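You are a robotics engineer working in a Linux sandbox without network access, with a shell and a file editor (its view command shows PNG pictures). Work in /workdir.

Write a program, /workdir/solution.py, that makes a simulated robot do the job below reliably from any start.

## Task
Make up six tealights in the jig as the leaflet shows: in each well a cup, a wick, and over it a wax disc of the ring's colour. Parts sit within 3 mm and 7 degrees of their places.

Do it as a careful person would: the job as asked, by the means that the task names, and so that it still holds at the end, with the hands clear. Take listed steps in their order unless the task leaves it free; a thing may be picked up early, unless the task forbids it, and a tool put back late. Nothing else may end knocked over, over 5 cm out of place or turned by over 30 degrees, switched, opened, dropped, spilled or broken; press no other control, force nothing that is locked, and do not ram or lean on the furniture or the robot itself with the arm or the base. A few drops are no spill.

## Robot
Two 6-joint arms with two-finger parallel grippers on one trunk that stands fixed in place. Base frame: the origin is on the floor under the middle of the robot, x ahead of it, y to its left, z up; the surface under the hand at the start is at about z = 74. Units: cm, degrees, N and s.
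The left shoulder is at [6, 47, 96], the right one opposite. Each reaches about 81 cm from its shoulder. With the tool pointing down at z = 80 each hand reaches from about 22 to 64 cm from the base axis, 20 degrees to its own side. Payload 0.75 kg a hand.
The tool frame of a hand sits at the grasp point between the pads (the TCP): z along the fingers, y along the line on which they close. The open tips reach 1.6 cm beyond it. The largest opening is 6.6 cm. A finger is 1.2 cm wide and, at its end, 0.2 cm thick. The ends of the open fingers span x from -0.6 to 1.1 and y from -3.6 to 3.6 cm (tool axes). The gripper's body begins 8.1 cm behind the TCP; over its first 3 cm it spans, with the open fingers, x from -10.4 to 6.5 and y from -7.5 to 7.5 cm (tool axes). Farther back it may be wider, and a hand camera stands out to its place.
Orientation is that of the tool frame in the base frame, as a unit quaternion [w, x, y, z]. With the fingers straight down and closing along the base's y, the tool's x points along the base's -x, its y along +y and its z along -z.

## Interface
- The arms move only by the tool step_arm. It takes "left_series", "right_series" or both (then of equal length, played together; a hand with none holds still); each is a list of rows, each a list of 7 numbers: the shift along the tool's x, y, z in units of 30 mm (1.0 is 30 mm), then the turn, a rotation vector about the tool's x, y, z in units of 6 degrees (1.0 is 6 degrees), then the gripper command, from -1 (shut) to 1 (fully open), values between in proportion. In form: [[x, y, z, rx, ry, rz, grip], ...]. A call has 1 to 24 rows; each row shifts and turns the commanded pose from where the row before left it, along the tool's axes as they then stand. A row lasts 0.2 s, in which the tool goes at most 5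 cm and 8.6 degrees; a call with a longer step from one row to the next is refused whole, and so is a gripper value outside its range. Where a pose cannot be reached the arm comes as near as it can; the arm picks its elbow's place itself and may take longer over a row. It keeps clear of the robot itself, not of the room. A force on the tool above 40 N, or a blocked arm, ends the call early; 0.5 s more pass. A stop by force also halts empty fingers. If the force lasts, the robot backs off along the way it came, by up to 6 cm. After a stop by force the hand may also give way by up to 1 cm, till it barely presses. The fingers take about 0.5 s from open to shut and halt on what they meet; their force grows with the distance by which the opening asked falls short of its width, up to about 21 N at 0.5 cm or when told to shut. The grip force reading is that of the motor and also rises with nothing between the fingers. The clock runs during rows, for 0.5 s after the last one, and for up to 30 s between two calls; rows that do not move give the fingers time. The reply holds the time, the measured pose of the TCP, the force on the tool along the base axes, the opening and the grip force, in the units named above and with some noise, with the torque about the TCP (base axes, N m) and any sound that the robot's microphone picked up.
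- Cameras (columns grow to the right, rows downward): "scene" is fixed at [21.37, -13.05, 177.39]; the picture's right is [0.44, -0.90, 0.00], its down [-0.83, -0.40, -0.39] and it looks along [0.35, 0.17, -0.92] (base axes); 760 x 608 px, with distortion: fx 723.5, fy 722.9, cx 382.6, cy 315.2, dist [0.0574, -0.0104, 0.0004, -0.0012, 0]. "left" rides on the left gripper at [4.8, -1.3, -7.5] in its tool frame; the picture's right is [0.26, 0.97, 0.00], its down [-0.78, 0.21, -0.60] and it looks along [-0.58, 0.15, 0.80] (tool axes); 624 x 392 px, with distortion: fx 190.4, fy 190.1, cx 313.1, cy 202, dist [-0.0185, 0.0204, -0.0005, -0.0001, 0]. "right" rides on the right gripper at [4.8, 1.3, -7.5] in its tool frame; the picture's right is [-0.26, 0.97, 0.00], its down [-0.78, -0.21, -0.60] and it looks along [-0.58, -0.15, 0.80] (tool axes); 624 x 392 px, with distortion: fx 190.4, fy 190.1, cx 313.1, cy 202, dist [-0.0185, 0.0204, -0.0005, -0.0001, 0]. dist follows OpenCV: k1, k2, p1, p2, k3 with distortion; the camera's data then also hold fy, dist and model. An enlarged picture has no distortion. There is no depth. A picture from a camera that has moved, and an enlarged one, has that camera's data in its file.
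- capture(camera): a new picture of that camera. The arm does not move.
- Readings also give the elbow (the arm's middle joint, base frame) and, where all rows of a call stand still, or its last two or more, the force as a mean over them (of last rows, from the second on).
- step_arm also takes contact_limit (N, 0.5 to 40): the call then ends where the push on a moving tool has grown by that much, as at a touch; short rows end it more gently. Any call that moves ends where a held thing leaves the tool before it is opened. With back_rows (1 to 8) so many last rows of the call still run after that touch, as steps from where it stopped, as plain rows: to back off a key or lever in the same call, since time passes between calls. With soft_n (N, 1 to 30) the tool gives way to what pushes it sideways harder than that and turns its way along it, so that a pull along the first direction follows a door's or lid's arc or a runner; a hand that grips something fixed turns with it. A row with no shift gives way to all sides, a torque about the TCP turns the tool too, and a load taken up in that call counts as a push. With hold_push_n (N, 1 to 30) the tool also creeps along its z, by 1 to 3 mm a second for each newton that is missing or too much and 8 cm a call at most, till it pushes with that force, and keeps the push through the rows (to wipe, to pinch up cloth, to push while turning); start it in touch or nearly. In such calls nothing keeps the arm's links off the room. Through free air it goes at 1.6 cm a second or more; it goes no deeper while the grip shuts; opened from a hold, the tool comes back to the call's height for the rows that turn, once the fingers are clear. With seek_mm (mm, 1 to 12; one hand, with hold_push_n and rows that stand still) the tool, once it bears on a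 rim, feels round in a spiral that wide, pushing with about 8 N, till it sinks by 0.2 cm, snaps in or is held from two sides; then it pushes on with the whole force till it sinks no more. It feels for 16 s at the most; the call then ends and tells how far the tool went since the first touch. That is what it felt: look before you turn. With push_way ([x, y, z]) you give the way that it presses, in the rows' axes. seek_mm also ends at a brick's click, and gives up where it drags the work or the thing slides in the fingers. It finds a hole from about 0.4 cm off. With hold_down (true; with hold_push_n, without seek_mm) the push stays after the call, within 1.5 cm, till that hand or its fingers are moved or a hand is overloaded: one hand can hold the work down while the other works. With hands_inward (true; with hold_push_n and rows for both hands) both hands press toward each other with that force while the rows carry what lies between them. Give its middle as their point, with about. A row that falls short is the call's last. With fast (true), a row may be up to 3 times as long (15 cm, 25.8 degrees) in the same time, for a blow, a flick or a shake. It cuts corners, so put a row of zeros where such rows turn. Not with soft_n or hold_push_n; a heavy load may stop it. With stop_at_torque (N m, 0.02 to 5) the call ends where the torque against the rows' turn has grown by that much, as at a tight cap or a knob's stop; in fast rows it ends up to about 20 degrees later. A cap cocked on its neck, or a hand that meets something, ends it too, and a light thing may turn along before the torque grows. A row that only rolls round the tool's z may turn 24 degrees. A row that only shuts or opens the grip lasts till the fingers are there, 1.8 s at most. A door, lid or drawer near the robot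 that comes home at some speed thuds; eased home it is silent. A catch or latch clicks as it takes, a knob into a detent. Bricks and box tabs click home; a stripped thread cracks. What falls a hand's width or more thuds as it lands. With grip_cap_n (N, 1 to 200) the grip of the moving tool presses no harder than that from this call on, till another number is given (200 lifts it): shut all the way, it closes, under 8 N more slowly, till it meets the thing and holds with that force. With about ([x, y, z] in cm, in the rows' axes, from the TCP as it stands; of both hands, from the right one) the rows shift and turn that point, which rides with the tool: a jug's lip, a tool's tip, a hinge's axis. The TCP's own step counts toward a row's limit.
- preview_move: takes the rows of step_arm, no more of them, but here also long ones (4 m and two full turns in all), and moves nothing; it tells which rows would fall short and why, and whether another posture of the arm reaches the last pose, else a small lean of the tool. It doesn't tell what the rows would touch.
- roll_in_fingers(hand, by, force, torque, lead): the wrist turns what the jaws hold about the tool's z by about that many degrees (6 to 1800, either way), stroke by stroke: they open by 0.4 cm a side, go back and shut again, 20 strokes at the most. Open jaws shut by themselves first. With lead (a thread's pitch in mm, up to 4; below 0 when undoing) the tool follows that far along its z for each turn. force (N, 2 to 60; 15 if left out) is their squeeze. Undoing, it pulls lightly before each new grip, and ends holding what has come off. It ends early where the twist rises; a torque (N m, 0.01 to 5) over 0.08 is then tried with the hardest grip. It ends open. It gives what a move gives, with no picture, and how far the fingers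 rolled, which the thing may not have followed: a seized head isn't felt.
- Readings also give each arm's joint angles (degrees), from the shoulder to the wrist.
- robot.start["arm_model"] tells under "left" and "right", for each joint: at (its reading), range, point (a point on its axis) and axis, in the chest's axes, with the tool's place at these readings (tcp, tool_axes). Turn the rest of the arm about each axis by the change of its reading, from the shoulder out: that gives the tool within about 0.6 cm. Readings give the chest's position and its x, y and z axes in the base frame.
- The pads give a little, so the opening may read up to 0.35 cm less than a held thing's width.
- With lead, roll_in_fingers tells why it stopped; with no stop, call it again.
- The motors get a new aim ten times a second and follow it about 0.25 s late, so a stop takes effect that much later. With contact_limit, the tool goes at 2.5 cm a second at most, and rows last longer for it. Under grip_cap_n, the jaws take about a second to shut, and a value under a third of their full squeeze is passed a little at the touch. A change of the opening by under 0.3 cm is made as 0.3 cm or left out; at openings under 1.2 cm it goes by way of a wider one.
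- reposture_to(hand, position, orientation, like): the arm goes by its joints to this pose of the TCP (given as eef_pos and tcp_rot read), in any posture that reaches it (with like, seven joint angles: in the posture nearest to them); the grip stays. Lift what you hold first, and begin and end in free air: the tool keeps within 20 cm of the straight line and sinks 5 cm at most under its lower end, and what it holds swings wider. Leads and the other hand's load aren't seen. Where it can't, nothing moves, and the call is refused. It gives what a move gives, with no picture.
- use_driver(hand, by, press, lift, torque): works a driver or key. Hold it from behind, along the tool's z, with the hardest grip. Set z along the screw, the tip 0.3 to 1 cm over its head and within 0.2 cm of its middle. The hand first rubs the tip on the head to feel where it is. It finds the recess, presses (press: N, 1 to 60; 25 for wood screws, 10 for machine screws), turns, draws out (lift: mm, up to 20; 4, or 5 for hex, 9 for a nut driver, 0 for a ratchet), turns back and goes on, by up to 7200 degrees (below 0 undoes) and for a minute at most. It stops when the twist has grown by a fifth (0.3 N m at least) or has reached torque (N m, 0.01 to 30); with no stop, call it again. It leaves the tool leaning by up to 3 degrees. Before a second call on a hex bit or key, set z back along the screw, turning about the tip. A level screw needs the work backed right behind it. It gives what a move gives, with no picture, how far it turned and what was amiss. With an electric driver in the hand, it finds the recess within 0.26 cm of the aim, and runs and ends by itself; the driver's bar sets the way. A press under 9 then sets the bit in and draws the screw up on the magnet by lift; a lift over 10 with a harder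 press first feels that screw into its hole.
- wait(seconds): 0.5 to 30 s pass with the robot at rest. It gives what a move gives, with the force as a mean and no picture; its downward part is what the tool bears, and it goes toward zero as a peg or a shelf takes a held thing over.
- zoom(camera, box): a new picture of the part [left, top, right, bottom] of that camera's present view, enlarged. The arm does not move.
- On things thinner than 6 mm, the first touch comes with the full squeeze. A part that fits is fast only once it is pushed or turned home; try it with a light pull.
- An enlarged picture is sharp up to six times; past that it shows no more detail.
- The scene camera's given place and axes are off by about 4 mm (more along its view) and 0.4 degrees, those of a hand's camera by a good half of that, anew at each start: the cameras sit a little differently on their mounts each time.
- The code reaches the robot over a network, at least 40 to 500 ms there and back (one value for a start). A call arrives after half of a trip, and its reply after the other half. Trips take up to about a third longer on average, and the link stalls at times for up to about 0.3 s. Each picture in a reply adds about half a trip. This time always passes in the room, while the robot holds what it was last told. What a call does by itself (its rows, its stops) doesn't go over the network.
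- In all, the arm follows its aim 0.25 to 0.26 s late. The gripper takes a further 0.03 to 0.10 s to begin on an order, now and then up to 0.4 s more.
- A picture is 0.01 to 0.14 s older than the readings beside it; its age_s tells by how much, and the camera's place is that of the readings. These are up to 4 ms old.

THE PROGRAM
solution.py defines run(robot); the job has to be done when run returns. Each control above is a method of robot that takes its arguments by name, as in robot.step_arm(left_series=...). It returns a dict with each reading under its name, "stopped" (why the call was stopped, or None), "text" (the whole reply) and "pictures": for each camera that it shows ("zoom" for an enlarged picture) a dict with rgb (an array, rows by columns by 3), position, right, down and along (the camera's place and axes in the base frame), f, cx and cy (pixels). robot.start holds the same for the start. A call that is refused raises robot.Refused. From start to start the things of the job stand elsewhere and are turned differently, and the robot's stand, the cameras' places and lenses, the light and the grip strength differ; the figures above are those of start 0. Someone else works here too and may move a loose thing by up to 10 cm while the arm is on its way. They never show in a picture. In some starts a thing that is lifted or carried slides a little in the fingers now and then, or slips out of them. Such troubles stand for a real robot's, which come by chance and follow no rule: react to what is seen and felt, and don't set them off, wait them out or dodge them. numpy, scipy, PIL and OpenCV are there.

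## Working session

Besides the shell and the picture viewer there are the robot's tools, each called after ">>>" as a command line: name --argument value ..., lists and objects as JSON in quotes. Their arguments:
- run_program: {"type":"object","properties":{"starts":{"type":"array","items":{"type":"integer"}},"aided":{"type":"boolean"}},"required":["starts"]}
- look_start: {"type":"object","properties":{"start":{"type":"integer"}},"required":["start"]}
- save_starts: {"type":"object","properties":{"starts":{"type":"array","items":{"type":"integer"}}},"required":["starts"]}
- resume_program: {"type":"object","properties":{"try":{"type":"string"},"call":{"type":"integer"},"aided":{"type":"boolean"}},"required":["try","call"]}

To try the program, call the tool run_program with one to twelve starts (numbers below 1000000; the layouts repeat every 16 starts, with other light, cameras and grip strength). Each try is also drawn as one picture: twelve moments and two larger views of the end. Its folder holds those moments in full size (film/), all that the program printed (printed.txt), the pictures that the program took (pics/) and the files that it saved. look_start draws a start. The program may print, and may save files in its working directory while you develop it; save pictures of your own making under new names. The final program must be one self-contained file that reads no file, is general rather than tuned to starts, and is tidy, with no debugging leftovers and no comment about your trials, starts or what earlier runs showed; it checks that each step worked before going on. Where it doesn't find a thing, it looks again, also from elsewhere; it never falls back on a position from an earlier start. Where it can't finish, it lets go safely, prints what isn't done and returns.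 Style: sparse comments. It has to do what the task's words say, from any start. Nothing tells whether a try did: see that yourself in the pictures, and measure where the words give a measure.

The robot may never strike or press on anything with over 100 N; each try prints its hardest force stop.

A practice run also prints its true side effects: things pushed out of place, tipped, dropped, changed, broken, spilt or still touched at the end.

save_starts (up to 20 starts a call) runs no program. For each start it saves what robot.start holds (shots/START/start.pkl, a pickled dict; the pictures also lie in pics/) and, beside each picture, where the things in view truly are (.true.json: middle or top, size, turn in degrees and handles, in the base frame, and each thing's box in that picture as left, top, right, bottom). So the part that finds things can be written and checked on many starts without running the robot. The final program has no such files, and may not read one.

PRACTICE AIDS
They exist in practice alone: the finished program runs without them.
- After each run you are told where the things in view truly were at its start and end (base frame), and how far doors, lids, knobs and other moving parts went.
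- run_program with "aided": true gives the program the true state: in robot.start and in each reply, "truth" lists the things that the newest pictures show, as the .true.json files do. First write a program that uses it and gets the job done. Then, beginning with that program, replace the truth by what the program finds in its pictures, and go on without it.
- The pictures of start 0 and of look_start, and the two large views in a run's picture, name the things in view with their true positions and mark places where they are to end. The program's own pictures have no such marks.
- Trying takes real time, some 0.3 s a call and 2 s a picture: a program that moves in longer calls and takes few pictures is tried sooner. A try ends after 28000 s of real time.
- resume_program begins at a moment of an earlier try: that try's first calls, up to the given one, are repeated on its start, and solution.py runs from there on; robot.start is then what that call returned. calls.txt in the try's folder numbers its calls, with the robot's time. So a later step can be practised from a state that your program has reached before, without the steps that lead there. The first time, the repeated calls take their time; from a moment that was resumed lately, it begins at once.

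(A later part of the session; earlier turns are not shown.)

```bash
cd /workdir && cat dev/p3_see.py dev/p4_parts.py
```

```text
# ---------------------------------------------------------------- pictures

def camera_axes(picture):
    return Rotation.from_matrix(np.array([picture['right'], picture['down'], picture['along']]).T).as_matrix()


def frame(lens, position, axes, points):
    """The box in a camera's plain picture that holds the points."""
    size = np.array(lens['rgb'].shape[1::-1], float)
    if points is None:
        return [0.0, 0.0, *size.tolist()]
    X = (np.reshape(points, (-1, 3)) - position) @ axes
    uv = X[:, :2] / np.maximum(X[:, 2:], 1) * lens['f'] + [lens['cx'], lens['cy']]
    low, high = np.clip(uv.min(0), 0, size), np.clip(uv.max(0), 0, size)
    half = size / 2 * np.clip(((high - low) / size).max(), 1 / 6, 1)
    middle = np.clip((low + high) / 2, half, size - half)
    return np.r_[middle - half, middle + half].tolist()


def cube(centre, half):
    return centre + half * (np.indices((2, 2, 2)).reshape(3, -1).T * 2 - 1)


@dataclass
class View:
    """An undistorted picture and the camera's place in the base frame."""
    image: np.ndarray
    position: np.ndarray
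    axes: np.ndarray
    f: float
    centre: np.ndarray
    free: np.ndarray
    tool: tuple = None

    @classmethod
    def of(cls, picture, position, axes):
        image = cv2.GaussianBlur(picture['rgb'].astype(np.float32), (0, 0), 0.8)
        free = np.pad(np.ones(np.subtract(image.shape[:2], 6), np.uint8), 3)
        return cls(image, position, axes, picture['f'], np.array([picture['cx'], picture['cy']]), free)

    def without(self, corners, margin):
        """The view but for what lies behind a convex body."""
        hull = cv2.convexHull(np.clip(self.project(corners), -2e4, 2e4).round().astype(np.int32))
        border = int(2 * margin * self.f / norm(corners.mean(0) - self.position)) + 3
        free = cv2.fillConvexPoly(self.free.copy(), hull, 0)
        return replace(self, free=cv2.polylines(free, [hull], True, 0, border))

    def project(self, points):
        X = (points - self.position) @ self.axes
        return X[..., :2] / np.maximum(X[..., 2:], 0.1) * self.f + self.centre

    def shows(self, points):
        uv = np.clip(self.project(points), 0, np.subtract(self.free.shape[::-1], 1)).astype(int)
        return self.free[uv[..., 1], uv[..., 0]] > 0

    def colour(self, points):
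        """Colours at a two-dimensional array of points."""
        uv = self.project(points).astype(np.float32)
        return cv2.remap(self.image, uv[..., 0], uv[..., 1], cv2.INTER_LINEAR, borderMode=cv2.BORDER_REPLICATE)

    def patch(self, centre, half, scale):
        """The view as a camera in the same place would see it, looking at the centre with so many pixels a cm."""
        ray, size = centre - self.position, int(half * scale)
        axes, f = swing(self.axes[:, 2], ray) @ self.axes, scale * norm(ray)
        pixels = np.indices((2 * size + 1,) * 2)[::-1].transpose(1, 2, 0) - size
        points = centre + pixels @ axes.T[:2] / scale
        sharp = self.image
        if self.f > 1.5 * f:
            sharp = cv2.GaussianBlur(sharp, (0, 0), 0.4 * self.f / f)
        uv = self.project(points).astype(np.float32)
        image = cv2.remap(sharp, uv[..., 0], uv[..., 1], cv2.INTER_LINEAR, borderMode=cv2.BORDER_REPLICATE)
        return View(image, self.position, axes, f, np.array([size, size]), self.shows(points).astype(np.uint8))

    def grain(self):
        """The direction of the edges as a field of doubled angles, nearly regardless of their contrast."""
        root = np.sqrt(self.image + 10)
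        gx, gy = (cv2.Sobel(root, cv2.CV_32F, *order, scale=1 / 8) for order in ((1, 0), (0, 1)))
        field = np.dstack([dot(gx, gx) - dot(gy, gy), 2 * dot(gx, gy)])
        return field / (norm(field, axis=-1, keepdims=True) + 0.02) * self.free[..., None]

    def edges(self, points, normals, span, polarity=None):
        """Offset along each normal to the best edge within the span, and that edge's contrast."""
        step = max(np.median(norm(points - self.position, axis=-1)) / self.f / 2, span / 16)
        count = int(span / step) + 1
        t = np.arange(-count - 2, count + 3) * step
        profile = self.colour(points[:, None] + t[:, None] * normals[:, None])
        if polarity is None:
            contrast = norm(profile[:, 4:] - profile[:, :-4], axis=-1)
        else:
            value = profile[..., :2].max(-1)
            contrast = np.maximum((value[:, 4:] - value[:, :-4]) * polarity[:, None], 0)
        t = t[2:-2]
        peak = np.zeros_like(contrast)
        peak[:, 1:-1] = (contrast[:, 1:-1] >= contrast[:, 2:]) & (contrast[:, 1:-1] > contrast[:, :-2])
        merit = peak * contrast / (contrast + 25) * (1 - 0.4 * (t / t[-1]) ** 2)
        best, rows = np.clip(merit.argmax(1), 1, len(t) - 2), np.arange(len(points))
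        a, b, c = contrast[rows, best - 1], contrast[rows, best], contrast[rows, best + 1]
        offset = t[best] + step * np.clip(0.5 * (a - c) / np.minimum(a - 2 * b + c, -1e-6), -0.5, 0.5)
        return offset, b * peak[rows, best] * self.shows(points)


def align(outline, p, R, views, spans, stiffness):
    """Move a thing's pose till its outline lies on the edges in the views. Also gives the share that matched."""
    p0, R0, stiffness = p, R, np.diag(stiffness)
    for span in spans:
        slopes, offsets, weights = [], [], []
        for view in views:
            points, tangents, polarity = outline(p, R, view)
            if len(points):
                normals = unit(np.cross(points - view.position, tangents))
                offset, contrast = view.edges(points, normals, span, polarity)
                slopes.append(np.hstack([normals, np.cross(points - p, normals)]))
                offsets.append(offset)
                weights.append(np.clip((contrast - 5) / 15, 0, 1))
        if not slopes:
            return p, R, 0.0
        J, offset, weight = np.vstack(slopes), np.concatenate(offsets), np.concatenate(weights)
        drift, x = np.r_[p - p0, rotvec(R @ R0.T)], np.zeros(6)
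        for scale in span * np.array([0.6, 0.3, 0.2, 0.15]):
            w = weight / (1 + ((offset - J @ x) / scale) ** 2) / span ** 2
            x = np.linalg.solve((J.T * w) @ J + stiffness, (J.T * w) @ offset - stiffness @ drift)
        p, R = p + x[:3], turn(x[3:]) @ R
    return p, R, float(np.mean(weight * np.exp(-((offset - J @ x) / (0.4 * span)) ** 2)))


class Scene:
    """The fixed camera."""

    def __init__(self, robot):
        self.robot, self.lens = robot, robot.start['pictures']['scene']
        self.position, self.axes = np.array(self.lens['position'], float), camera_axes(self.lens)

    def look(self, points):
        reply = self.robot.zoom(camera='scene', box=frame(self.lens, self.position, self.axes, points))
        return View.of(reply['pictures']['zoom'], self.position, self.axes)

    def level(self, p, R, height):
        """Correct the camera's place so that a flat thing seen at this pose lies level at that height."""
        spin = swing(R[:, 2], UP)
        ray = spin @ (p - self.position)
        self.position, self.axes = self.position + ray * ((height - self.position[2]) / ray[2] - 1), spin @ self.axes
        return self.position + ray, spin @ R


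# ---------------------------------------------------------------- the jig

class Jig:
    HALF = np.array([10.2, 6.9])
    TOP = TABLE + 2.2
    WELLS = np.array([[x, y, 0] for x in (-6.6, 0, 6.6) for y in (-3.3, 3.3)])
    RING, DEPTH = (2.2, 2.7), 0.65
    GYRATION, STEP = 6.5, 0.75

    def __init__(self):
        self.p, self.R = None, None

    @property
    def yaw(self):
        return np.arctan2(self.R[1, 0], self.R[0, 0])

    @property
    def wells(self):
        return self.p + self.WELLS @ self.R.T

    def bounds(self, margin=0.0):
        return self.p + cube(0, np.r_[self.HALF - 0.8 + margin, 0]) @ self.R.T

    def outline(self, p, R, view):
        angle = np.linspace(0, 2 * np.pi, 48, endpoint=False)
        out, along = heading(angle) @ R.T, heading(angle + np.pi / 2) @ R.T
        points = (p + self.WELLS @ R.T)[:, None, None] + np.reshape(self.RING, (2, 1, 1)) * out
        tangents = np.broadcast_to(along, points.shape).reshape(-1, 3)
        polarity = np.broadcast_to([[1], [-1]], points.shape[:-1]).ravel()
        seen = view.shows(points).ravel()
        return points.reshape(-1, 3)[seen], tangents[seen], polarity[seen]

    def search(self, view, centre, reach, yaws):
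        """The level pose near the centre at which six bright rings show best."""
        pitch, count = 0.15, int((reach + 11) / 0.15)
        grid = np.indices((2 * count + 1,) * 2).transpose(1, 2, 0) - count
        points = np.dstack([centre[:2] + grid * pitch, np.full(grid.shape[:2], self.TOP)])
        value = np.log(view.colour(points)[..., :2].max(-1) + 20)
        offsets = np.indices((47, 47)).transpose(1, 2, 0) - 23
        radius, sector = norm(offsets, axis=-1) * pitch, np.arctan2(offsets[..., 1], offsets[..., 0]) // (np.pi / 4) % 8
        rings = 0
        for k in range(8):
            band, outside = (abs(radius - 2.45) < 0.17) & (sector == k), (abs(radius - 3.05) < 0.17) & (sector == k)
            rings += np.clip(cv2.filter2D(value, -1, band / band.sum() - outside / outside.sum()), -0.2, 0.4) / 3.2
        rings *= view.shows(points)
        inner = int(reach / pitch)
        scores = []
        for yaw in yaws:
            corners = np.round((self.WELLS @ about(2, yaw).T)[:, :2] / pitch).astype(int) + count - inner
            scores.append(np.mean([rings[i:i + 2 * inner + 1, j:j + 2 * inner + 1] for i, j in corners], 0))
        k, i, j = np.unravel_index(np.argmax(scores), np.shape(scores))
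        return points[i + count - inner, j + count - inner], about(2, yaws[k]), scores[k][i, j]

    def fit(self, views, p, R, spans=(0.4, 0.25, 0.12, 0.06, 0.04), stiffness=(1, 1, 1, 400, 400, 100)):
        return align(self.outline, p, R, views, spans, stiffness)

    def place(self, p, R):
        self.p, self.R = p, about(2, np.arctan2(R[1, 0], R[0, 0]))


# ---------------------------------------------------------------- parts

@dataclass(eq=False)
class Shape:
    """A turned part. Its pose is the middle of its underside and the direction of its axis."""
    name: str
    radius: float
    height: float
    circles: tuple
    openings: tuple  # of the fingers: ready and holding
    squeeze: float
    uncovered: float  # how much of it the fingertips should leave free
    seat: float  # its height over the floor of a well
    drop: float  # the most that it may fall into its seat

    def outline(self, p, R, view, in_cup=False):
        """Points and tangents of the edges that the view can show; a shiny cup swallows all but stem and hole."""
        axis, eye = R[:, 2], view.position - p
        sunk = in_cup and axis[2] > 0.96
        front = unit(eye - (eye @ axis) * axis)
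        side, above, away = np.cross(axis, front), eye @ axis, eye @ front
        points, tangents = [], []
        for radius, height, kind in self.circles:
            angle = np.linspace(0, 2 * np.pi, int(16 + 22 * radius), endpoint=False)[:, None]
            out = np.cos(angle) * front + np.sin(angle) * side
            point, facing = radius * out + height * axis, np.cos(angle[:, 0]) * away > radius
            mouth = point + (eye - point) * (self.height - height) / max(above - height, 1e-3)
            seen = {'top': facing | (above > height), 'bottom': facing | (above < height),
                    'on top': above > height + 0.2 * away, 'beneath': above < height - 0.2 * away,
                    'inside': norm(mouth - self.height * axis, axis=1) < self.radius - 0.1,
                    'plate': True}[kind] & np.full(len(point), kind == 'on top' or not sunk)
            points.append(point[seen])
            tangents.append(np.cross(axis, out)[seen])
        radius, low = (STEM, 0.45) if self is WICK else (self.radius, 0.1)
        if away > 1.5 * radius and not (sunk and self is DISC):
            count = int(8 * (self.height - low) * away / norm(eye)) + 1
            heights = np.linspace(low, self.height - 0.1, count + 2)[1:-1, None]
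            for sign in (-1, 1):
                out = radius / away * front + sign * np.sqrt(1 - (radius / away) ** 2) * side
                points.append(radius * out + heights * axis)
                tangents.append(np.tile(axis, (count, 1)))
        if self is WICK:
            onward = unit(np.cross(side, eye - self.height * axis))
            onward, angle = onward * np.sign(onward @ axis + 1e-9), rad([[-45], [-15], [15], [45]])
            points.append((self.height - STEM) * axis + STEM * (np.cos(angle) * onward + np.sin(angle) * side))
            tangents.append(np.cos(angle) * side - np.sin(angle) * onward)
        points, tangents = p + np.vstack(points), np.vstack(tangents)
        seen = view.shows(points)
        return points[seen], tangents[seen], None


STEM = 0.115
CUP = Shape('cup', 1.84, 1.5, ((1.84, 1.5, 'top'), (1.81, 0.03, 'bottom'), (1.77, 0.1, 'inside'), (0.88, 0.15, 'inside')),
            openings=(5.0, 3.7), squeeze=4, uncovered=0.6, seat=0, drop=0.35)
WICK = Shape('wick', 0.735, 3.4, ((0.735, 0.05, 'plate'),),
             openings=(1.4, 0.2), squeeze=8, uncovered=0, seat=0.1, drop=0.25)
DISC = Shape('disc', 1.66, 1.2, ((1.66, 1.14, 'top'), (1.66, 0.08, 'bottom'), (0.22, 1.2, 'on top')),
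             openings=(4.6, 3.3), squeeze=8, uncovered=0.5, seat=0.2, drop=1.1)
SHAPES = CUP, WICK, DISC


@dataclass(eq=False)
class Part:
    shape: Shape
    p: np.ndarray
    R: np.ndarray
    score: float = 0.0
    colour: str = ''
    in_cup: bool = False

    @property
    def axis(self):
        return self.R[:, 2]

    @property
    def middle(self):
        return self.p + self.axis * self.shape.height / 2

    @property
    def tilt(self):
        return angle_between(self.axis, UP)

    def outline(self, p, R, view):
        return self.shape.outline(p, R, view, self.in_cup)

    def surface(self):
        """Points on the part's outside."""
        shape, out = self.shape, heading(np.arange(48) * np.pi / 24) @ self.R.T
        rings = {WICK: [(0, h) for h in np.linspace(0, WICK.height, 18)], CUP: [(CUP.radius, CUP.height)],
                 DISC: [(r, DISC.height) for r in np.linspace(DISC.radius, 0.3, 4)]}[shape]
        return self.p + np.vstack([r * out + h * self.axis for r, h in [(shape.radius, 0)] + rings])

    def carried(self, p, R):
        """The part moved from a thing's own frame into the base frame."""
        return replace(self, p=p + R @ self.p, R=R @ self.R)

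    def relative(self, p, R):
        return self.carried(-R.T @ p, R.T)


def cone(*rings):
    """Directions given as rings of (tilt, count)."""
    return np.vstack([np.sin(rad(tilt)) * heading(np.arange(count) * 2 * np.pi / count) + np.cos(rad(tilt)) * UP
                      for tilt, count in rings])


USUAL_AXES = {CUP: cone((0, 1), (24, 8)), DISC: cone((0, 1), (26, 8)), WICK: cone((0, 1), (42, 16), (101, 36))}
ANY_AXES = {CUP: cone((0, 1), (24, 8), (55, 12), (90, 24), (125, 12), (156, 8), (180, 1)),
            DISC: cone((0, 1), (26, 8), (55, 12), (90, 24)),
            WICK: cone((0, 1), (14, 6), (28, 12), (42, 16), (60, 24), (80, 30), (101, 36), (125, 24))}


def upright(axis):
    """A frame with this z axis and a level y axis."""
    side = unit(np.cross(UP, axis + [1e-4, 0, 0]))
    return np.stack([np.cross(side, axis), side, axis], -1)


def match(shape, axes, view, centre, reach, count, in_cup=False):
    """The poses within reach of the centre whose outlines best follow the view's edges."""
    scale = 11
    patch = view.patch(centre, reach + 2.8, scale)
    field, size = cv2.GaussianBlur(patch.grain(), (0, 0), 0.8), 29
    whole = View(None, patch.position, patch.axes, patch.f, patch.centre, np.ones_like(patch.free))
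    scores = []
    for axis in axes:
        points, tangents, _ = shape.outline(centre - axis * shape.height / 2, upright(axis), whole, in_cup)
        uv = patch.project(points)
        along = patch.project(points + 0.01 * tangents) - uv
        angle = 2 * np.arctan2(along[:, 1], along[:, 0])
        u, v = np.clip(np.round(uv - patch.centre).astype(int) + size, 0, 2 * size).T
        template = np.zeros((2 * size + 1, 2 * size + 1, 2), np.float32)
        np.add.at(template, (v, u), -np.c_[np.cos(angle), np.sin(angle)] / (len(points) + 10))
        scores.append(cv2.matchTemplate(field, template, cv2.TM_CCORR))
    scores, found = np.array(scores), []
    for _ in range(count):
        k, v, u = np.unravel_index(scores.argmax(), scores.shape)
        middle = centre + patch.axes[:, :2] @ (np.array([u, v]) + size - patch.centre) / scale
        found.append(Part(shape, middle - axes[k] * shape.height / 2, upright(axes[k]), scores[k, v, u], '', in_cup))
        near = 5 if reach < 3 else 12
        scores[angle_between(axes, axes[k]) < (12 if reach < 3 else 181), max(v - near, 0):v + near + 1,
               max(u - near, 0):u + near + 1] = -1
    return found


def agreement(part, views):
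    """How well the edges in the views run along the part's outline, from 0 to 1."""
    values = []
    for view in views:
        scale = min(20, view.f / norm(part.middle - view.position))
        patch = view.patch(part.middle, 2.6, scale)
        points, tangents, _ = part.outline(part.p, part.R, patch)
        uv = patch.project(points)
        along = patch.project(points + 0.01 * tangents) - uv
        angle = 2 * np.arctan2(along[:, 1], along[:, 0])
        field = cv2.GaussianBlur(patch.grain(), (0, 0), 0.7)[tuple(np.round(uv[:, ::-1]).astype(int).T)]
        values.append(-dot(field, np.c_[np.cos(angle), np.sin(angle)]))
    values = np.concatenate(values)
    return float(values.sum() / (len(values) + 4 * len(views)))


def refine(part, views, spans=(0.3, 0.18, 0.1, 0.06), stiffness=(4, 4, 4, 10, 10, 10)):
    p, R, _ = align(part.outline, part.p, part.R, views, spans, stiffness)
    part = replace(part, p=p, R=R)
    return replace(part, score=agreement(part, views))


def face(part, view):
    """Log colours over the end of a cup or disc that is turned to the camera."""
    end = part.middle + np.sign(part.axis @ (view.position - part.middle)) * part.axis * part.shape.height / 2
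    points = end + np.linspace(0.55, 1.35, 4)[:, None, None] * (heading(np.arange(16) * np.pi / 8) @ part.R.T)
    return np.log(view.colour(points) + 5)[view.shows(points)]


def colour_name(redness):
    return 'red' if redness > 0.22 else 'green' if redness < -0.14 else 'cream'


def plausible(part, view, on_mat):
    """Whether the colours fit: a stem is pale yellow, wax is even, a cup is uneven and grey."""
    if part.shape is WICK:
        side = unit(np.cross(part.axis, view.position - part.p))
        points = part.p + np.linspace(1, 3.2, 12)[:, None, None] * part.axis
        points = points + np.array([[-1], [1], [-0.28], [0.28], [-0.06], [0], [0.06]]) * side
        colours = np.log(view.colour(points) + 5)[view.shows(points[:, 5])]
        red, yellow = colours[..., 0], colours[..., :2].mean(-1) - colours[..., 2]
        brighter = red[:, 4:].max(1) - np.minimum(red[:, :2].max(1), red[:, 2:4].max(1))
        yellower = yellow[:, 4:].max(1) - yellow[:, 2:4].max(1)
        return len(colours) > 3 and np.mean(((brighter > 0) | (not on_mat)) & (yellower > 0.035)) > 0.4
    colours = face(part, view)
    if len(colours) < 16:
        return False
    spread = np.subtract(*np.percentile(colours[:, 1], (88, 12)))
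    if part.shape is DISC:
        return spread < (0.08 if view.tool is None else 0.25)
    bright = np.exp(np.percentile(colours[:, 1], 70)) > 0.45 * np.percentile(view.image[::8, ::8, 1], 90)
    return bright and spread > 0.08 and np.ptp(np.median(colours, 0)) < 0.3


def distinct(parts):
    """The best of each cluster of sightings."""
    kept = []
    for part in sorted(parts, key=lambda part: 0.08 * (part.tilt > 10) - part.score):
        if all(norm((part.middle - other.middle)[:2]) > 1.9 for other in kept):
            kept.append(part)
    return kept
```

```bash
cd /workdir && cat dev/p5_plan.py dev/p6_job.py
```

```text
# ---------------------------------------------------------------- the table

def lattice(*ranges):
    return np.array(list(product(*(np.linspace(a, b, int(abs(b - a) / 1.3) + 1) for a, b in ranges))))


def finger_points():
    share = np.linspace(0, 1, 10)[:, None, None] ** 1.6
    rings = np.concatenate([TIP + share * (FINGER[1] - TIP), FINGER[2:], FINGER[None, 2:].mean(1)])
    between = [rings[:, :2] + share * (rings[:, 2:] - rings[:, :2]) for share in (0, 0.33, 0.67, 1)]
    return np.reshape(between, (-1, 3))


TIP = np.array([[x, y, 1.6] for x in (-0.6, 1.1) for y in (0, 0.3)])
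FINGER_POINTS = finger_points()
BODY_POINTS = np.vstack([lattice((-4, 4), (-7.5, 7.5), (-8.1, -8.1)), lattice((-10.4, -4), (-3, 3), (-8.1, -8.1)),
                         lattice((-14, -14), (-3, 3), (-13, -13)), lattice((5, 6.4), (-2.7, 2.7), (-7.2, -7.2))])


class Table:
    """A height map of the table, its two mats and whatever else stands on it."""
    PITCH, CORNER, CELLS = 0.2, np.array([14.0, -62.0]), (380, 620)
    MAT, MAT_TOP = np.array([13.0, 11.0]), TABLE + 0.9

    def __init__(self, view, jig):
        self.jig = jig
        self.points = np.dstack([self.CORNER + np.indices(self.CELLS).transpose(1, 2, 0) * self.PITCH,
                                 np.full(self.CELLS, self.MAT_TOP)])
        x, y = self.points[..., 0], self.points[..., 1]
        photo = cv2.GaussianBlur(view.colour(self.points), (0, 0), 1) + 1
        seen = view.shows(self.points) & (x > 30) & (x < 82) & ~self.inside(jig.p, jig.R, jig.HALF + 2)
        bare = np.median(photo[seen & (x < 38) & (abs(y) < 40)], axis=0)
        dark = np.where(photo.sum(-1) < 0.5 * bare.sum(), 1, -1).astype(np.float32) * seen
        self.floor = np.full(self.CELLS, TABLE)
        for _ in range(2):
            p, R, _ = align(self.mat_outline, *self.find_mat(dark), [view], (0.8, 0.5, 0.3), [1, 1, 1e5, 1e8, 1e8, 1])
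            self.floor[self.inside(p, R, self.MAT)], dark[self.inside(p, R, self.MAT)] = self.MAT_TOP, -1
            seen &= ~self.inside(p, R, self.MAT + 1)
        tint = norm(photo / photo.sum(-1, keepdims=True) - bare / bare.sum(), axis=-1)
        other = cv2.morphologyEx(((tint > 0.018) & seen).astype(np.uint8), cv2.MORPH_CLOSE, np.ones((5, 5)))
        other = cv2.morphologyEx(other, cv2.MORPH_OPEN, np.ones((25, 25))) * (x > 38)
        depth = cv2.distanceTransform(other, cv2.DIST_L2, 3) * self.PITCH
        # Behind the mats the leaflet leans back; other large things are taken for trays.
        self.back = x[self.floor > TABLE].max() + 3.5
        self.fixed = np.maximum.reduce([self.floor, TABLE + 1.7 * (x - self.back),
                                        TABLE + other * (x < self.back) * np.clip(2.2 + 0.6 * depth, 3, 7)])
        self.near = self.far = self.fixed
        self.sure = cv2.erode(self.floor, np.ones((5, 5)))

    def inside(self, p, R, half):
        return (abs((self.points - p) @ R[:, :2]) < half).all(-1)

    def find_mat(self, dark):
        small, best = np.ascontiguousarray(dark[::2, ::2]), (-np.inf,)
        offsets = (np.indices((101, 101)).transpose(1, 2, 0) - 50) * 2 * self.PITCH
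        for yaw in rad(np.arange(-90, 90, 3)):
            beyond = (abs(offsets @ about(2, yaw)[:2, :2]) - self.MAT).max(-1)
            score = cv2.filter2D(small, -1, 2.0 * (beyond < 0) - (beyond < 2), borderType=cv2.BORDER_CONSTANT)
            i, j = np.unravel_index(score.argmax(), score.shape)
            best = max(best, (score[i, j], yaw, 2 * i, 2 * j))
        return self.points[best[2:]], about(2, best[1])

    def mat_outline(self, p, R, view):
        sides, t = heading(np.arange(4) * np.pi / 2)[:, None], np.linspace(-0.95, 0.95, 30)[:, None]
        tangents = np.cross(UP, sides) + 0 * t
        points = p + ((sides + t * tangents) * np.r_[self.MAT, 0]).reshape(-1, 3) @ R.T
        seen = view.shows(points)
        return points[seen], (tangents.reshape(-1, 3) @ R.T)[seen], np.ones(seen.sum())

    def cell(self, points):
        index = np.clip(np.round((points[..., :2] - self.CORNER) / self.PITCH), 0, np.subtract(self.CELLS, 1))
        return tuple(np.moveaxis(index.astype(int), -1, 0))

    def ground(self, points):
        """The height of what a part at these points surely rests on."""
        local = ((points - self.jig.p) @ self.jig.R)[..., :2]
        in_well = norm(local[..., None, :] - Jig.WELLS[:, :2], axis=-1).min(-1) < 2.3
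        on_jig = (abs(local) < Jig.HALF - 0.4).all(-1)
        return np.where(on_jig, Jig.TOP - Jig.DEPTH * in_well, self.sure[self.cell(points)])

    def on_mat(self, part):
        return self.sure[self.cell(part.middle)] > TABLE

    def hover(self, part):
        points = part.surface()
        return (points[:, 2] - self.ground(points)).min()

    def rest(self, part, eye):
        """Slide the part along the line of sight till it lies on the ground."""
        ray = unit(part.middle - eye)
        for _ in range(2):
            part = replace(part, p=part.p - ray * self.hover(part) / ray[2])
        return part

    def heights(self, parts, with_jig=True):
        heights = self.fixed.copy()
        if with_jig:
            heights[self.inside(self.jig.p, self.jig.R, Jig.HALF)] = Jig.TOP
        for part in parts:
            points = part.surface()
            np.maximum.at(heights, self.cell(points), points[:, 2])
        return heights

    def gaps(self, heights):
        """Distance from each cell to the nearest thing on the table or to its front edge."""
        free = (heights <= TABLE) & (self.points[..., 0] > 20)
        return cv2.distanceTransform(free.astype(np.uint8), cv2.DIST_L2, 5) * self.PITCH

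    def beware(self, heights):
        self.near, self.far = cv2.dilate(heights, np.ones((3, 3))) + 0.12, cv2.dilate(heights, np.ones((9, 9))) + 0.5

    def room(self, p, R, openings):
        """How far the hand stays above the heights to beware of, at each of these poses."""
        fingers = np.vstack([(FINGER_POINTS + [0, w / 2, 0]) * [1, side, 1] for w in openings for side in (-1, 1)])
        gaps = []
        for points, heights in ((fingers, self.near), (BODY_POINTS, self.far)):
            points = p[:, None] + points @ np.swapaxes(R, 1, 2)
            gaps.append((points[..., 2] - heights[self.cell(points)]).min(1))
        return np.minimum(*gaps)


# ---------------------------------------------------------------- planning

def strain(arm, p, R):
    """How awkward these tool poses are for the arm; infinite where they are out of its reach."""
    cost, tilt = np.full(len(p), np.inf), angle_between(R[..., 2], -UP)
    near = (tilt < 66) & (arm.chain.margin(arm.chain.joints(p, R)) > -10)
    if near.any():
        q = arm.solve(p[near] + np.array([[UP * 0], [UP * 4]]), np.stack([R[near]] * 2))
        margin = arm.chain.margin(q).min(0)
        cost[near] = np.where(margin > 0, 3 / (abs(margin) + 1.5) + 0.4 * q[0, :, 5] ** 2 + 0.4 * q[0, :, 3] ** 2
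                              + (tilt[near] / 45) ** 2, np.inf)
    return cost


def leans(arm, p, most=54):
    """Tool orientations at this point that lean every way, with the hand camera toward the shoulder."""
    bearing = about(2, arm.chain.joints(p, TOOL_DOWN)[0])
    return bearing @ swing(UP, cone((0.01, 1), *((tilt, 16) for tilt in range(6, most + 1, 6)))) @ TOOL_DOWN


def holds(shape):
    """Ways to hold a part: tool poses in its frame, closing along its y, and the drawback of each."""
    rows = []
    for lean in np.arange(-150, 151, 7.5):
        R, slant = about(1, -rad(lean)) @ TOOL_DOWN, min(abs(lean), 180 - abs(lean))
        if shape is WICK:
            for height, (aside, depth) in product((1.1, 1.4, 1.8, 2.3), ((0.1, 0.3), (0.4, 0.13), (-0.35, 0.13))):
                p = height * UP - R @ [aside, 0, 1.6 - depth]
                foot = (np.linspace([-0.75, 0, 0.1], [0.75, 0, 0.1], 7) - p) @ R
                if not np.any((foot[:, 2] < 1.75) & (abs(foot[:, 0] - 0.25) < 1.35 - 0.22 * foot[:, 2])):
                    rows.append((p, R, (lean / 35) ** 2 + 2.3 - height + 6 * (0.3 - depth)))
        elif slant > 55:
            rows.append((shape.height / 2 * UP - 1.25 * R[:, 2], R, (lean / 25) ** 2))
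        else:
            corner = TIP[-1 if R[2, 0] * R[2, 2] > 0 else 0, 0]
            touch = np.sign(corner) * 0.4 * min(slant / 25, 1)
            for level in (0.2, 0.35, 0.5, 0.65, 0.8):
                overlap = shape.height - level - abs(corner - touch) * np.sin(rad(slant))
                if overlap > 0.3:
                    height = shape.height - overlap if abs(lean) < 90 else overlap
                    rows.append((height * UP - R @ [touch, 0, 1.6], R,
                                 (lean / 25) ** 2 + 10 * max(0.62 - overlap, 0) + 3 * abs(level - shape.uncovered)))
    return tuple(np.array(column) for column in zip(*rows))


def grasps(arm, table, part, slack):
    """Every hold turned round the part's axis, as tool poses with their costs."""
    p, R, _ = holds(part.shape)
    spins = upright(part.axis) @ about(2, rad(np.arange(0, 360, 10 if part.tilt > 10 else 15)))
    p, R = part.p + p @ np.swapaxes(spins, 1, 2), spins[:, None] @ R
    cost = strain(arm, p.reshape(-1, 3), R.reshape(-1, 3, 3)).reshape(p.shape[:2])
    fit = np.isfinite(cost)
    room = table.room(p[fit], R[fit], part.shape.openings)
    cost[fit] += np.where(room > -slack, 0.6 * np.exp(-np.maximum(room, 0) / 0.3) + 40 * np.maximum(-room, 0), np.inf)
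    return p, R, cost


def deliveries(held, goal, tilt=0.0):
    """Tool poses that give the held part the goal's pose, but for a tilt that spares the wrist."""
    R = upright(goal.axis) @ upright(held.axis).T
    R = turn(unit(np.cross(R[:, 2], -UP)) * rad(tilt)) @ R
    R = turn(rad(np.arange(0, 360, 10))[:, None] * goal.axis) @ R
    return goal.p - R @ held.p, R


def xy(z):
    return np.stack([z.real, z.imag], -1)


def slides(centre, yaw, contacts, ways, steps):
    """Where the jig goes, step by step, under a fingertip; plane vectors are complex numbers."""
    path, ways, gyration = [], ways * np.exp(1j * yaw) * Jig.STEP, Jig.GYRATION ** 2
    for _ in range(steps):
        lever = contacts * np.exp(1j * yaw)
        shift = (gyration * ways + lever * (ways * lever.conj()).real) / (gyration + abs(lever) ** 2)
        centre, yaw = centre + shift, yaw + (shift * lever.conj()).imag / gyration
        path.append((centre, yaw))
    return tuple(np.stack(column, -1) for column in zip(*path))


def handles(wells):
    """Where and which way a fingertip can push the jig: on its sides, and in the given wells."""
    rows = [(complex(*Jig.WELLS[well, :2]) + 2 * way, way, True)
            for well in wells for way in np.exp(1j * np.arange(16) * np.pi / 8)]
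    for side, share, slant in product(range(4), np.linspace(-0.8, 0.8, 9), rad([-18, 0, 18])):
        out, half = 1j ** side, np.roll(Jig.HALF, side)
        rows.append((out * (half[0] + 1j * share * half[1]), -out * np.exp(1j * slant), False))
    return tuple(np.array(column) for column in zip(*rows))


def next_stroke(table, gaps, shoulder, goal, remaining, wells):
    """The first stroke (point, way, length, in a well) of a cheap series that slides the jig to the goal."""
    contacts, ways, hooked = handles(wells)
    rim = [[x, y] for x, y in product(np.linspace(-1, 1, 21), np.linspace(-1, 1, 15)) if max(abs(x), abs(y)) == 1]
    rim, lengths = np.array(rim) * Jig.HALF @ [1, 1j], Jig.STEP * np.arange(1, 9)
    centre, yaw, cost, first = np.array([[complex(*table.jig.p[:2])]]), np.array([[table.jig.yaw]]), np.zeros(1), None
    best = (np.inf, 0, 0)
    for _ in range(6):
        point, way = centre + contacts * np.exp(1j * yaw), ways * np.exp(1j * yaw)
        out = (point[..., None] + way[..., None] * lengths) - complex(*shoulder[:2])
        reach = np.maximum(abs(out), abs(point - complex(*shoulder[:2]))[..., None])
        against = np.maximum(-(way[..., None] * out.conj()).real / abs(out), 0)
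        ramp = against * np.maximum(reach - np.where(hooked, 55, 47)[:, None], 0)
        blocked = (reach > 69) | (~hooked & (gaps[table.cell(xy(point - way))] < 1.2))[..., None]
        centres, yaws = slides(centre, yaw, contacts, ways, len(lengths))
        gap = gaps[table.cell(xy(centres[..., None] + rim * np.exp(1j * yaws)[..., None]))].min(-1)
        total = cost[:, None, None] + 1 + (np.maximum(reach - 55, 0) / 12) ** 2 + (ramp / 8) ** 2 + 100 * blocked \
            + np.cumsum(2 * np.maximum(0.7 + 0.12 * lengths - gap, 0) ** 2, -1)
        outlook = total + remaining(centres - goal[0], wrap(yaws - goal[1]))
        order = np.argsort(outlook, axis=None)[:400]
        spots = np.round(np.c_[xy(centres.flat[order]), 12 * yaws.flat[order]])
        picked = np.unravel_index(order[np.sort(np.unique(spots, axis=0, return_index=True)[1])[:14]], outlook.shape)
        first = np.c_[picked[1], picked[2]] if first is None else first[picked[0]]
        centre, yaw, cost = centres[picked][:, None], yaws[picked][:, None], total[picked]
        best = min(best, (2 * outlook[picked][0] - cost[0], *first[0]))
    point, way = (table.jig.R[:, :2] @ xy(z[best[1]]) for z in (contacts, ways))
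    return table.jig.p + point, unit(way * [1, 1, 0]), lengths[best[2]], hooked[best[1]]


def unlike(R, like):
    """A cost for turning away from an orientation chosen before."""
    return 0 if like is None else 3 * np.sqrt(np.maximum(3 - (R * like).sum((-1, -2)), 0)) / 2


def centred(held):
    """The pose that a part takes between the closed fingers."""
    middle, R = held.middle * [1, 0, 1], upright(unit(held.axis * [1, 0, 1]))
    return replace(held, p=middle - R[:, 2] * held.shape.height / 2, R=R)


# ---------------------------------------------------------------- the job

class Lost(Exception):
    """A thing is not where it was expected, or cannot be handled there."""


class Bench:
    """What is known of the work place, and the ways of looking at it."""

    def __init__(self, robot):
        self.arms, self.busy = [Arm(robot, side) for side in ('left', 'right')], None
        self.scene, self.jig, self.table = Scene(robot), Jig(), None
        self.loose, self.doubted, self.colours = [], [], []
        self.stacks, self.latest = [{} for _ in Jig.WELLS], None

    @property
    def placed(self):
        return [part.carried(self.jig.p, self.jig.R) for stack in self.stacks for part in stack.values()]

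    def use(self, arm):
        if self.busy not in (None, arm):
            self.busy.park()
        self.busy = arm

    def nearest_arm(self, p):
        return min(self.arms, key=lambda arm: norm(p - arm.chain.shoulder))

    def lookout(self, arm, p):
        """The least tilted pose from which the hand camera looks down on what lies under this point."""
        R = leans(arm, p)
        cost = strain(arm, np.tile(p, (len(R), 1)), R)
        if np.isinf(cost.min()):
            back = unit((arm.chain.shoulder - p) * [1, 1, 0])
            return self.lookout(arm, p + 2 * back)
        return p, R[cost.argmin()]

    def fit_jig(self, view, p, R, extra=(), **options):
        for part in [part.carried(p, R) for stack in self.stacks for part in stack.values()] + list(extra):
            view = view.without(part.surface(), 0.1)
        return self.jig.fit([view], p, R, **options)

    def find_jig(self):
        """Find the jig with the scene camera, which the first sight of it also sets level."""
        self.use(None)
        middle, first = np.array([46, 0, TABLE]), self.jig.p is None
        view = self.scene.look(cube(middle, np.array([28, 30, 0])))
        p, R, _ = self.jig.search(view, middle, 22, rad(np.arange(-90, 90, 1.5)) + (0 if first else self.jig.yaw))
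        view = self.scene.look(cube(p, np.array([11, 11, 0])))
        p, R, quality = self.fit_jig(view, p, R)
        if quality < 0.25:
            raise Lost('the jig is not in sight')
        if first:
            rings = (p + Jig.WELLS @ R.T)[:, None] + 2.45 * heading(np.arange(24) * np.pi / 12)
            redness = np.median(-np.diff(np.log(view.colour(rings) + 5))[..., 0], 1)
            self.white = np.median(redness)
            self.colours = [colour_name(value - self.white) for value in redness]
            p, R = self.scene.level(p, R, Jig.TOP)
        self.jig.place(np.r_[p[:2], Jig.TOP], R)

    def sight_jig(self, arm, reach, twist):
        """The jig's pose as the hand camera sees it, and that view."""
        view = arm.look(self.jig.bounds(1 + reach / 2))
        p, R, spans = self.jig.p, self.jig.R, (0.4, 0.25, 0.12, 0.06, 0.04)
        if reach:
            p, R, _ = self.jig.search(view, p, reach, self.jig.yaw + rad(np.arange(-twist, twist + 1)))
            spans = (0.8, 0.6) + spans
        p, R, quality = self.fit_jig(view, p, R, spans=spans)
        return (p, R, view) if quality > 0.3 else None

    def calibrate(self, arm, count):
        """Fit the arm's model to views of the jig from postures that differ widely."""
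        self.use(arm)
        self.beware()
        arm.sightings, arm.opening = [], 6.6
        R = (leans(arm, self.jig.p, 36)[:, None] @ about(2, rad([-90, -45, 0, 45, 90]))).reshape(-1, 3, 3)
        p = self.jig.p - 10 * R[..., 2]
        cost = np.where(self.table.room(p, R, [6.6]) > 3, strain(arm, p, R), np.inf)
        q, k = arm.solve(p, R) * [2, 2, 2, 1, 1, 0.5], cost.argmin()
        novelty = np.where(cost < cost[k] + 0.25 * count, np.inf, 0)
        for _ in range(count):
            arm.travel(p[k], R[k])
            sight = self.sight_jig(arm, 4 if len(arm.sightings) < 3 else 2, 8)
            if sight:
                place, axes, view = sight
                spin = self.jig.R @ axes.T
                arm.sightings.append((arm.q, self.jig.p + spin @ (view.position - place), spin @ view.axes))
                arm.calibrate()
            novelty = np.minimum(novelty, norm(q - q[k], axis=1))
            k = novelty.argmax()
        if len(arm.sightings) < 0.7 * count:
            raise Lost('the hand camera does not find the jig')

    def sift(self, view, centre, reach, axes, shapes=SHAPES):
        """The parts that a view shows near the centre."""
        found = []
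        for shape in shapes:
            for guess in match(shape, axes[shape], view, centre, reach, int(reach * (2.4 if shape is WICK else 0.7))):
                part = self.table.rest(guess, view.position)
                if guess.score < 0.15 or self.table.fixed[self.table.cell(part.p)] > TABLE + 3.4:
                    continue
                part = self.table.rest(refine(part, [view], stiffness=(4, 4, 400, 30, 30, 30)), view.position)
                if part.score > 0.35 and plausible(part, view, self.table.on_mat(part)):
                    found.append(self.coloured(part, view))
        return found

    def well_under(self, part):
        distance = norm((self.jig.wells - part.middle)[:, :2], axis=1)
        return distance.argmin() if distance.min() < 2.6 else None

    def coloured(self, part, view):
        if part.shape is DISC:
            return replace(part, colour=colour_name(np.median(-np.diff(face(part, view))[:, 0]) - self.white))
        return part

    def adopt(self, found):
        """Keep the likeliest sightings, as many of each kind as are still to be placed."""
        found = [replace(part, score=part.score - 0.2 * sum(norm(part.middle - spot) < 1.5 for spot in self.doubted))
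                 for part in found if not self.accounted(part)]
        found = distinct([part for part in found if part.score > 0.25])
        self.loose = [part for shape in SHAPES for part in
                      [part for part in found if part.shape is shape][:len(self.lacking(shape))]]

    def accounted(self, part):
        """Whether a sighting is only that of something already placed, or of the well itself."""
        well = self.well_under(part)
        if well is None:
            return False
        if part.shape is WICK and part.tilt > 12:
            return part.score < 0.5
        return part.shape in self.stacks[well] or part.score < 0.55 or (
            part.shape is DISC and WICK not in self.stacks[well] and part.middle[2] < Jig.TOP + 0.5)

    def lacking(self, shape):
        return [well for well, stack in enumerate(self.stacks) if shape not in stack]

    def survey(self):
        self.find_jig()
        if self.table is None:
            self.table = Table(self.scene.look(cube(np.array([52, 0, TABLE]), np.array([24, 56, 0]))), self.jig)
        found = []
        for x, y in product((31, 48, 65), np.arange(-42.5, 45, 17)):
            centre = np.array([x, y, TABLE + 1.5])
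            found += self.sift(self.scene.look(cube(centre, np.array([11, 11, 1.5]))), centre, 12.5, USUAL_AXES)
        self.adopt(found + [part for part in self.loose if self.well_under(part) is not None])

    def wanted(self, shape):
        """Each loose part of this kind with each well that it could go into."""
        return [(part, well) for part in self.loose for well in self.lacking(shape)
                if part.shape is shape and part.colour in ('', self.colours[well])]

    def search(self, shape):
        """Go over the table with the hand cameras, from where a part was last handled, till one is found."""
        spots = [np.array([x, y, TABLE + 1.5]) for x, y in product(range(24, 75, 10), range(-50, 51, 10))
                 if x < self.table.back]
        for centre in sorted([*self.jig.wells, *spots], key=lambda spot: norm(spot - self.latest)):
            arm = self.nearest_arm(centre + 15 * np.sign(self.latest[1]) * np.eye(3)[1])
            self.use(arm)
            arm.opening = 6.6
            arm.travel(*self.lookout(arm, centre + 13 * UP), 88)
            found = self.sift(arm.look(cube(centre, np.array([9, 9, 1]))), centre, 7.5, ANY_AXES, [shape])
            self.adopt(self.loose + [part for part in found if part.score > 0.5])
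            if self.wanted(shape):
                return
        raise Lost(f'no {shape.name} in sight')

    def identify(self, part, views, reach=2.5):
        """The part's pose as the views show it, near where it was."""
        shape, stiffness = part.shape, (4, 4, 4 if len(views) > 1 else 400, 10, 10, 10)
        well = self.well_under(part)
        part = replace(part, in_cup=well is not None and CUP in self.stacks[well] and shape is WICK)
        for axes in (USUAL_AXES, ANY_AXES):
            guesses = [part] + [self.table.rest(guess, view.position) for view in views
                                for guess in match(shape, axes[shape], view, part.middle, reach, 3, part.in_cup)]
            fits = [refine(guess, views, (0.4, 0.25, 0.15, 0.1, 0.06), stiffness) for guess in guesses]
            fits = [fit for fit in fits
                    if fit.score > 0.45 and any(plausible(fit, view, self.table.on_mat(fit)) for view in views)]
            if fits:
                best = max(fits, key=lambda fit: fit.score - 0.2 * max(abs(self.table.hover(fit)) - 0.3, 0))
                return replace(best, colour=part.colour)
        self.doubted.append(part.middle)
        raise Lost(f'no {shape.name} there')

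    def seat(self, shape, well):
        """The part as it is to sit in the well: a wick or disc goes by the cup."""
        centre = self.stacks[well][CUP].p if CUP in self.stacks[well] else Jig.WELLS[well]
        return Part(shape, np.r_[centre[:2], shape.seat - Jig.DEPTH], np.eye(3)).carried(self.jig.p, self.jig.R)

    def claim(self, part, views):
        """Count the part as placed if the views show it seated in the well under it."""
        shape, well = part.shape, self.well_under(part)
        if well is None or len(self.stacks[well]) != SHAPES.index(shape) or part.colour not in ('', self.colours[well]):
            return False
        seat = replace(self.seat(shape, well), in_cup=shape is not CUP, colour=part.colour)
        if shape is DISC:
            stem = self.stacks[well][WICK].carried(self.jig.p, self.jig.R).p + np.outer([1.35, WICK.height], UP)
            views = [view.without(stem, 0.13) for view in views]
        fit = refine(seat, views, (0.2, 0.12, 0.08, 0.06), (4, 4, 4) + (1e5 if shape is DISC else 10,) * 3)
        self.fit = fit
        offset = fit.middle - seat.middle
        if fit.score < 0.4 or fit.tilt > 5 or norm(offset[:2]) > 0.22 or abs(offset[2]) > 0.2:
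            return False
        self.stacks[well][shape] = fit.relative(self.jig.p, self.jig.R)
        return True

    def audit(self):
        """Strike out the tealights that the scene camera does not show."""
        self.find_jig()
        view = self.scene.look(self.jig.bounds(1))
        for stack, colour in zip(self.stacks, self.colours):
            if DISC in stack and self.coloured(stack[DISC].carried(self.jig.p, self.jig.R), view).colour != colour:
                del stack[DISC]

    def beware(self, well=None, shift=0.0):
        """Set the obstacles for the hand, but for the wick of that well."""
        placed = [part.carried(self.jig.p, self.jig.R) for k, stack in enumerate(self.stacks)
                  for part in stack.values() if k != well or part.shape is CUP]
        self.table.beware(self.table.heights(self.loose + placed) + shift)
```

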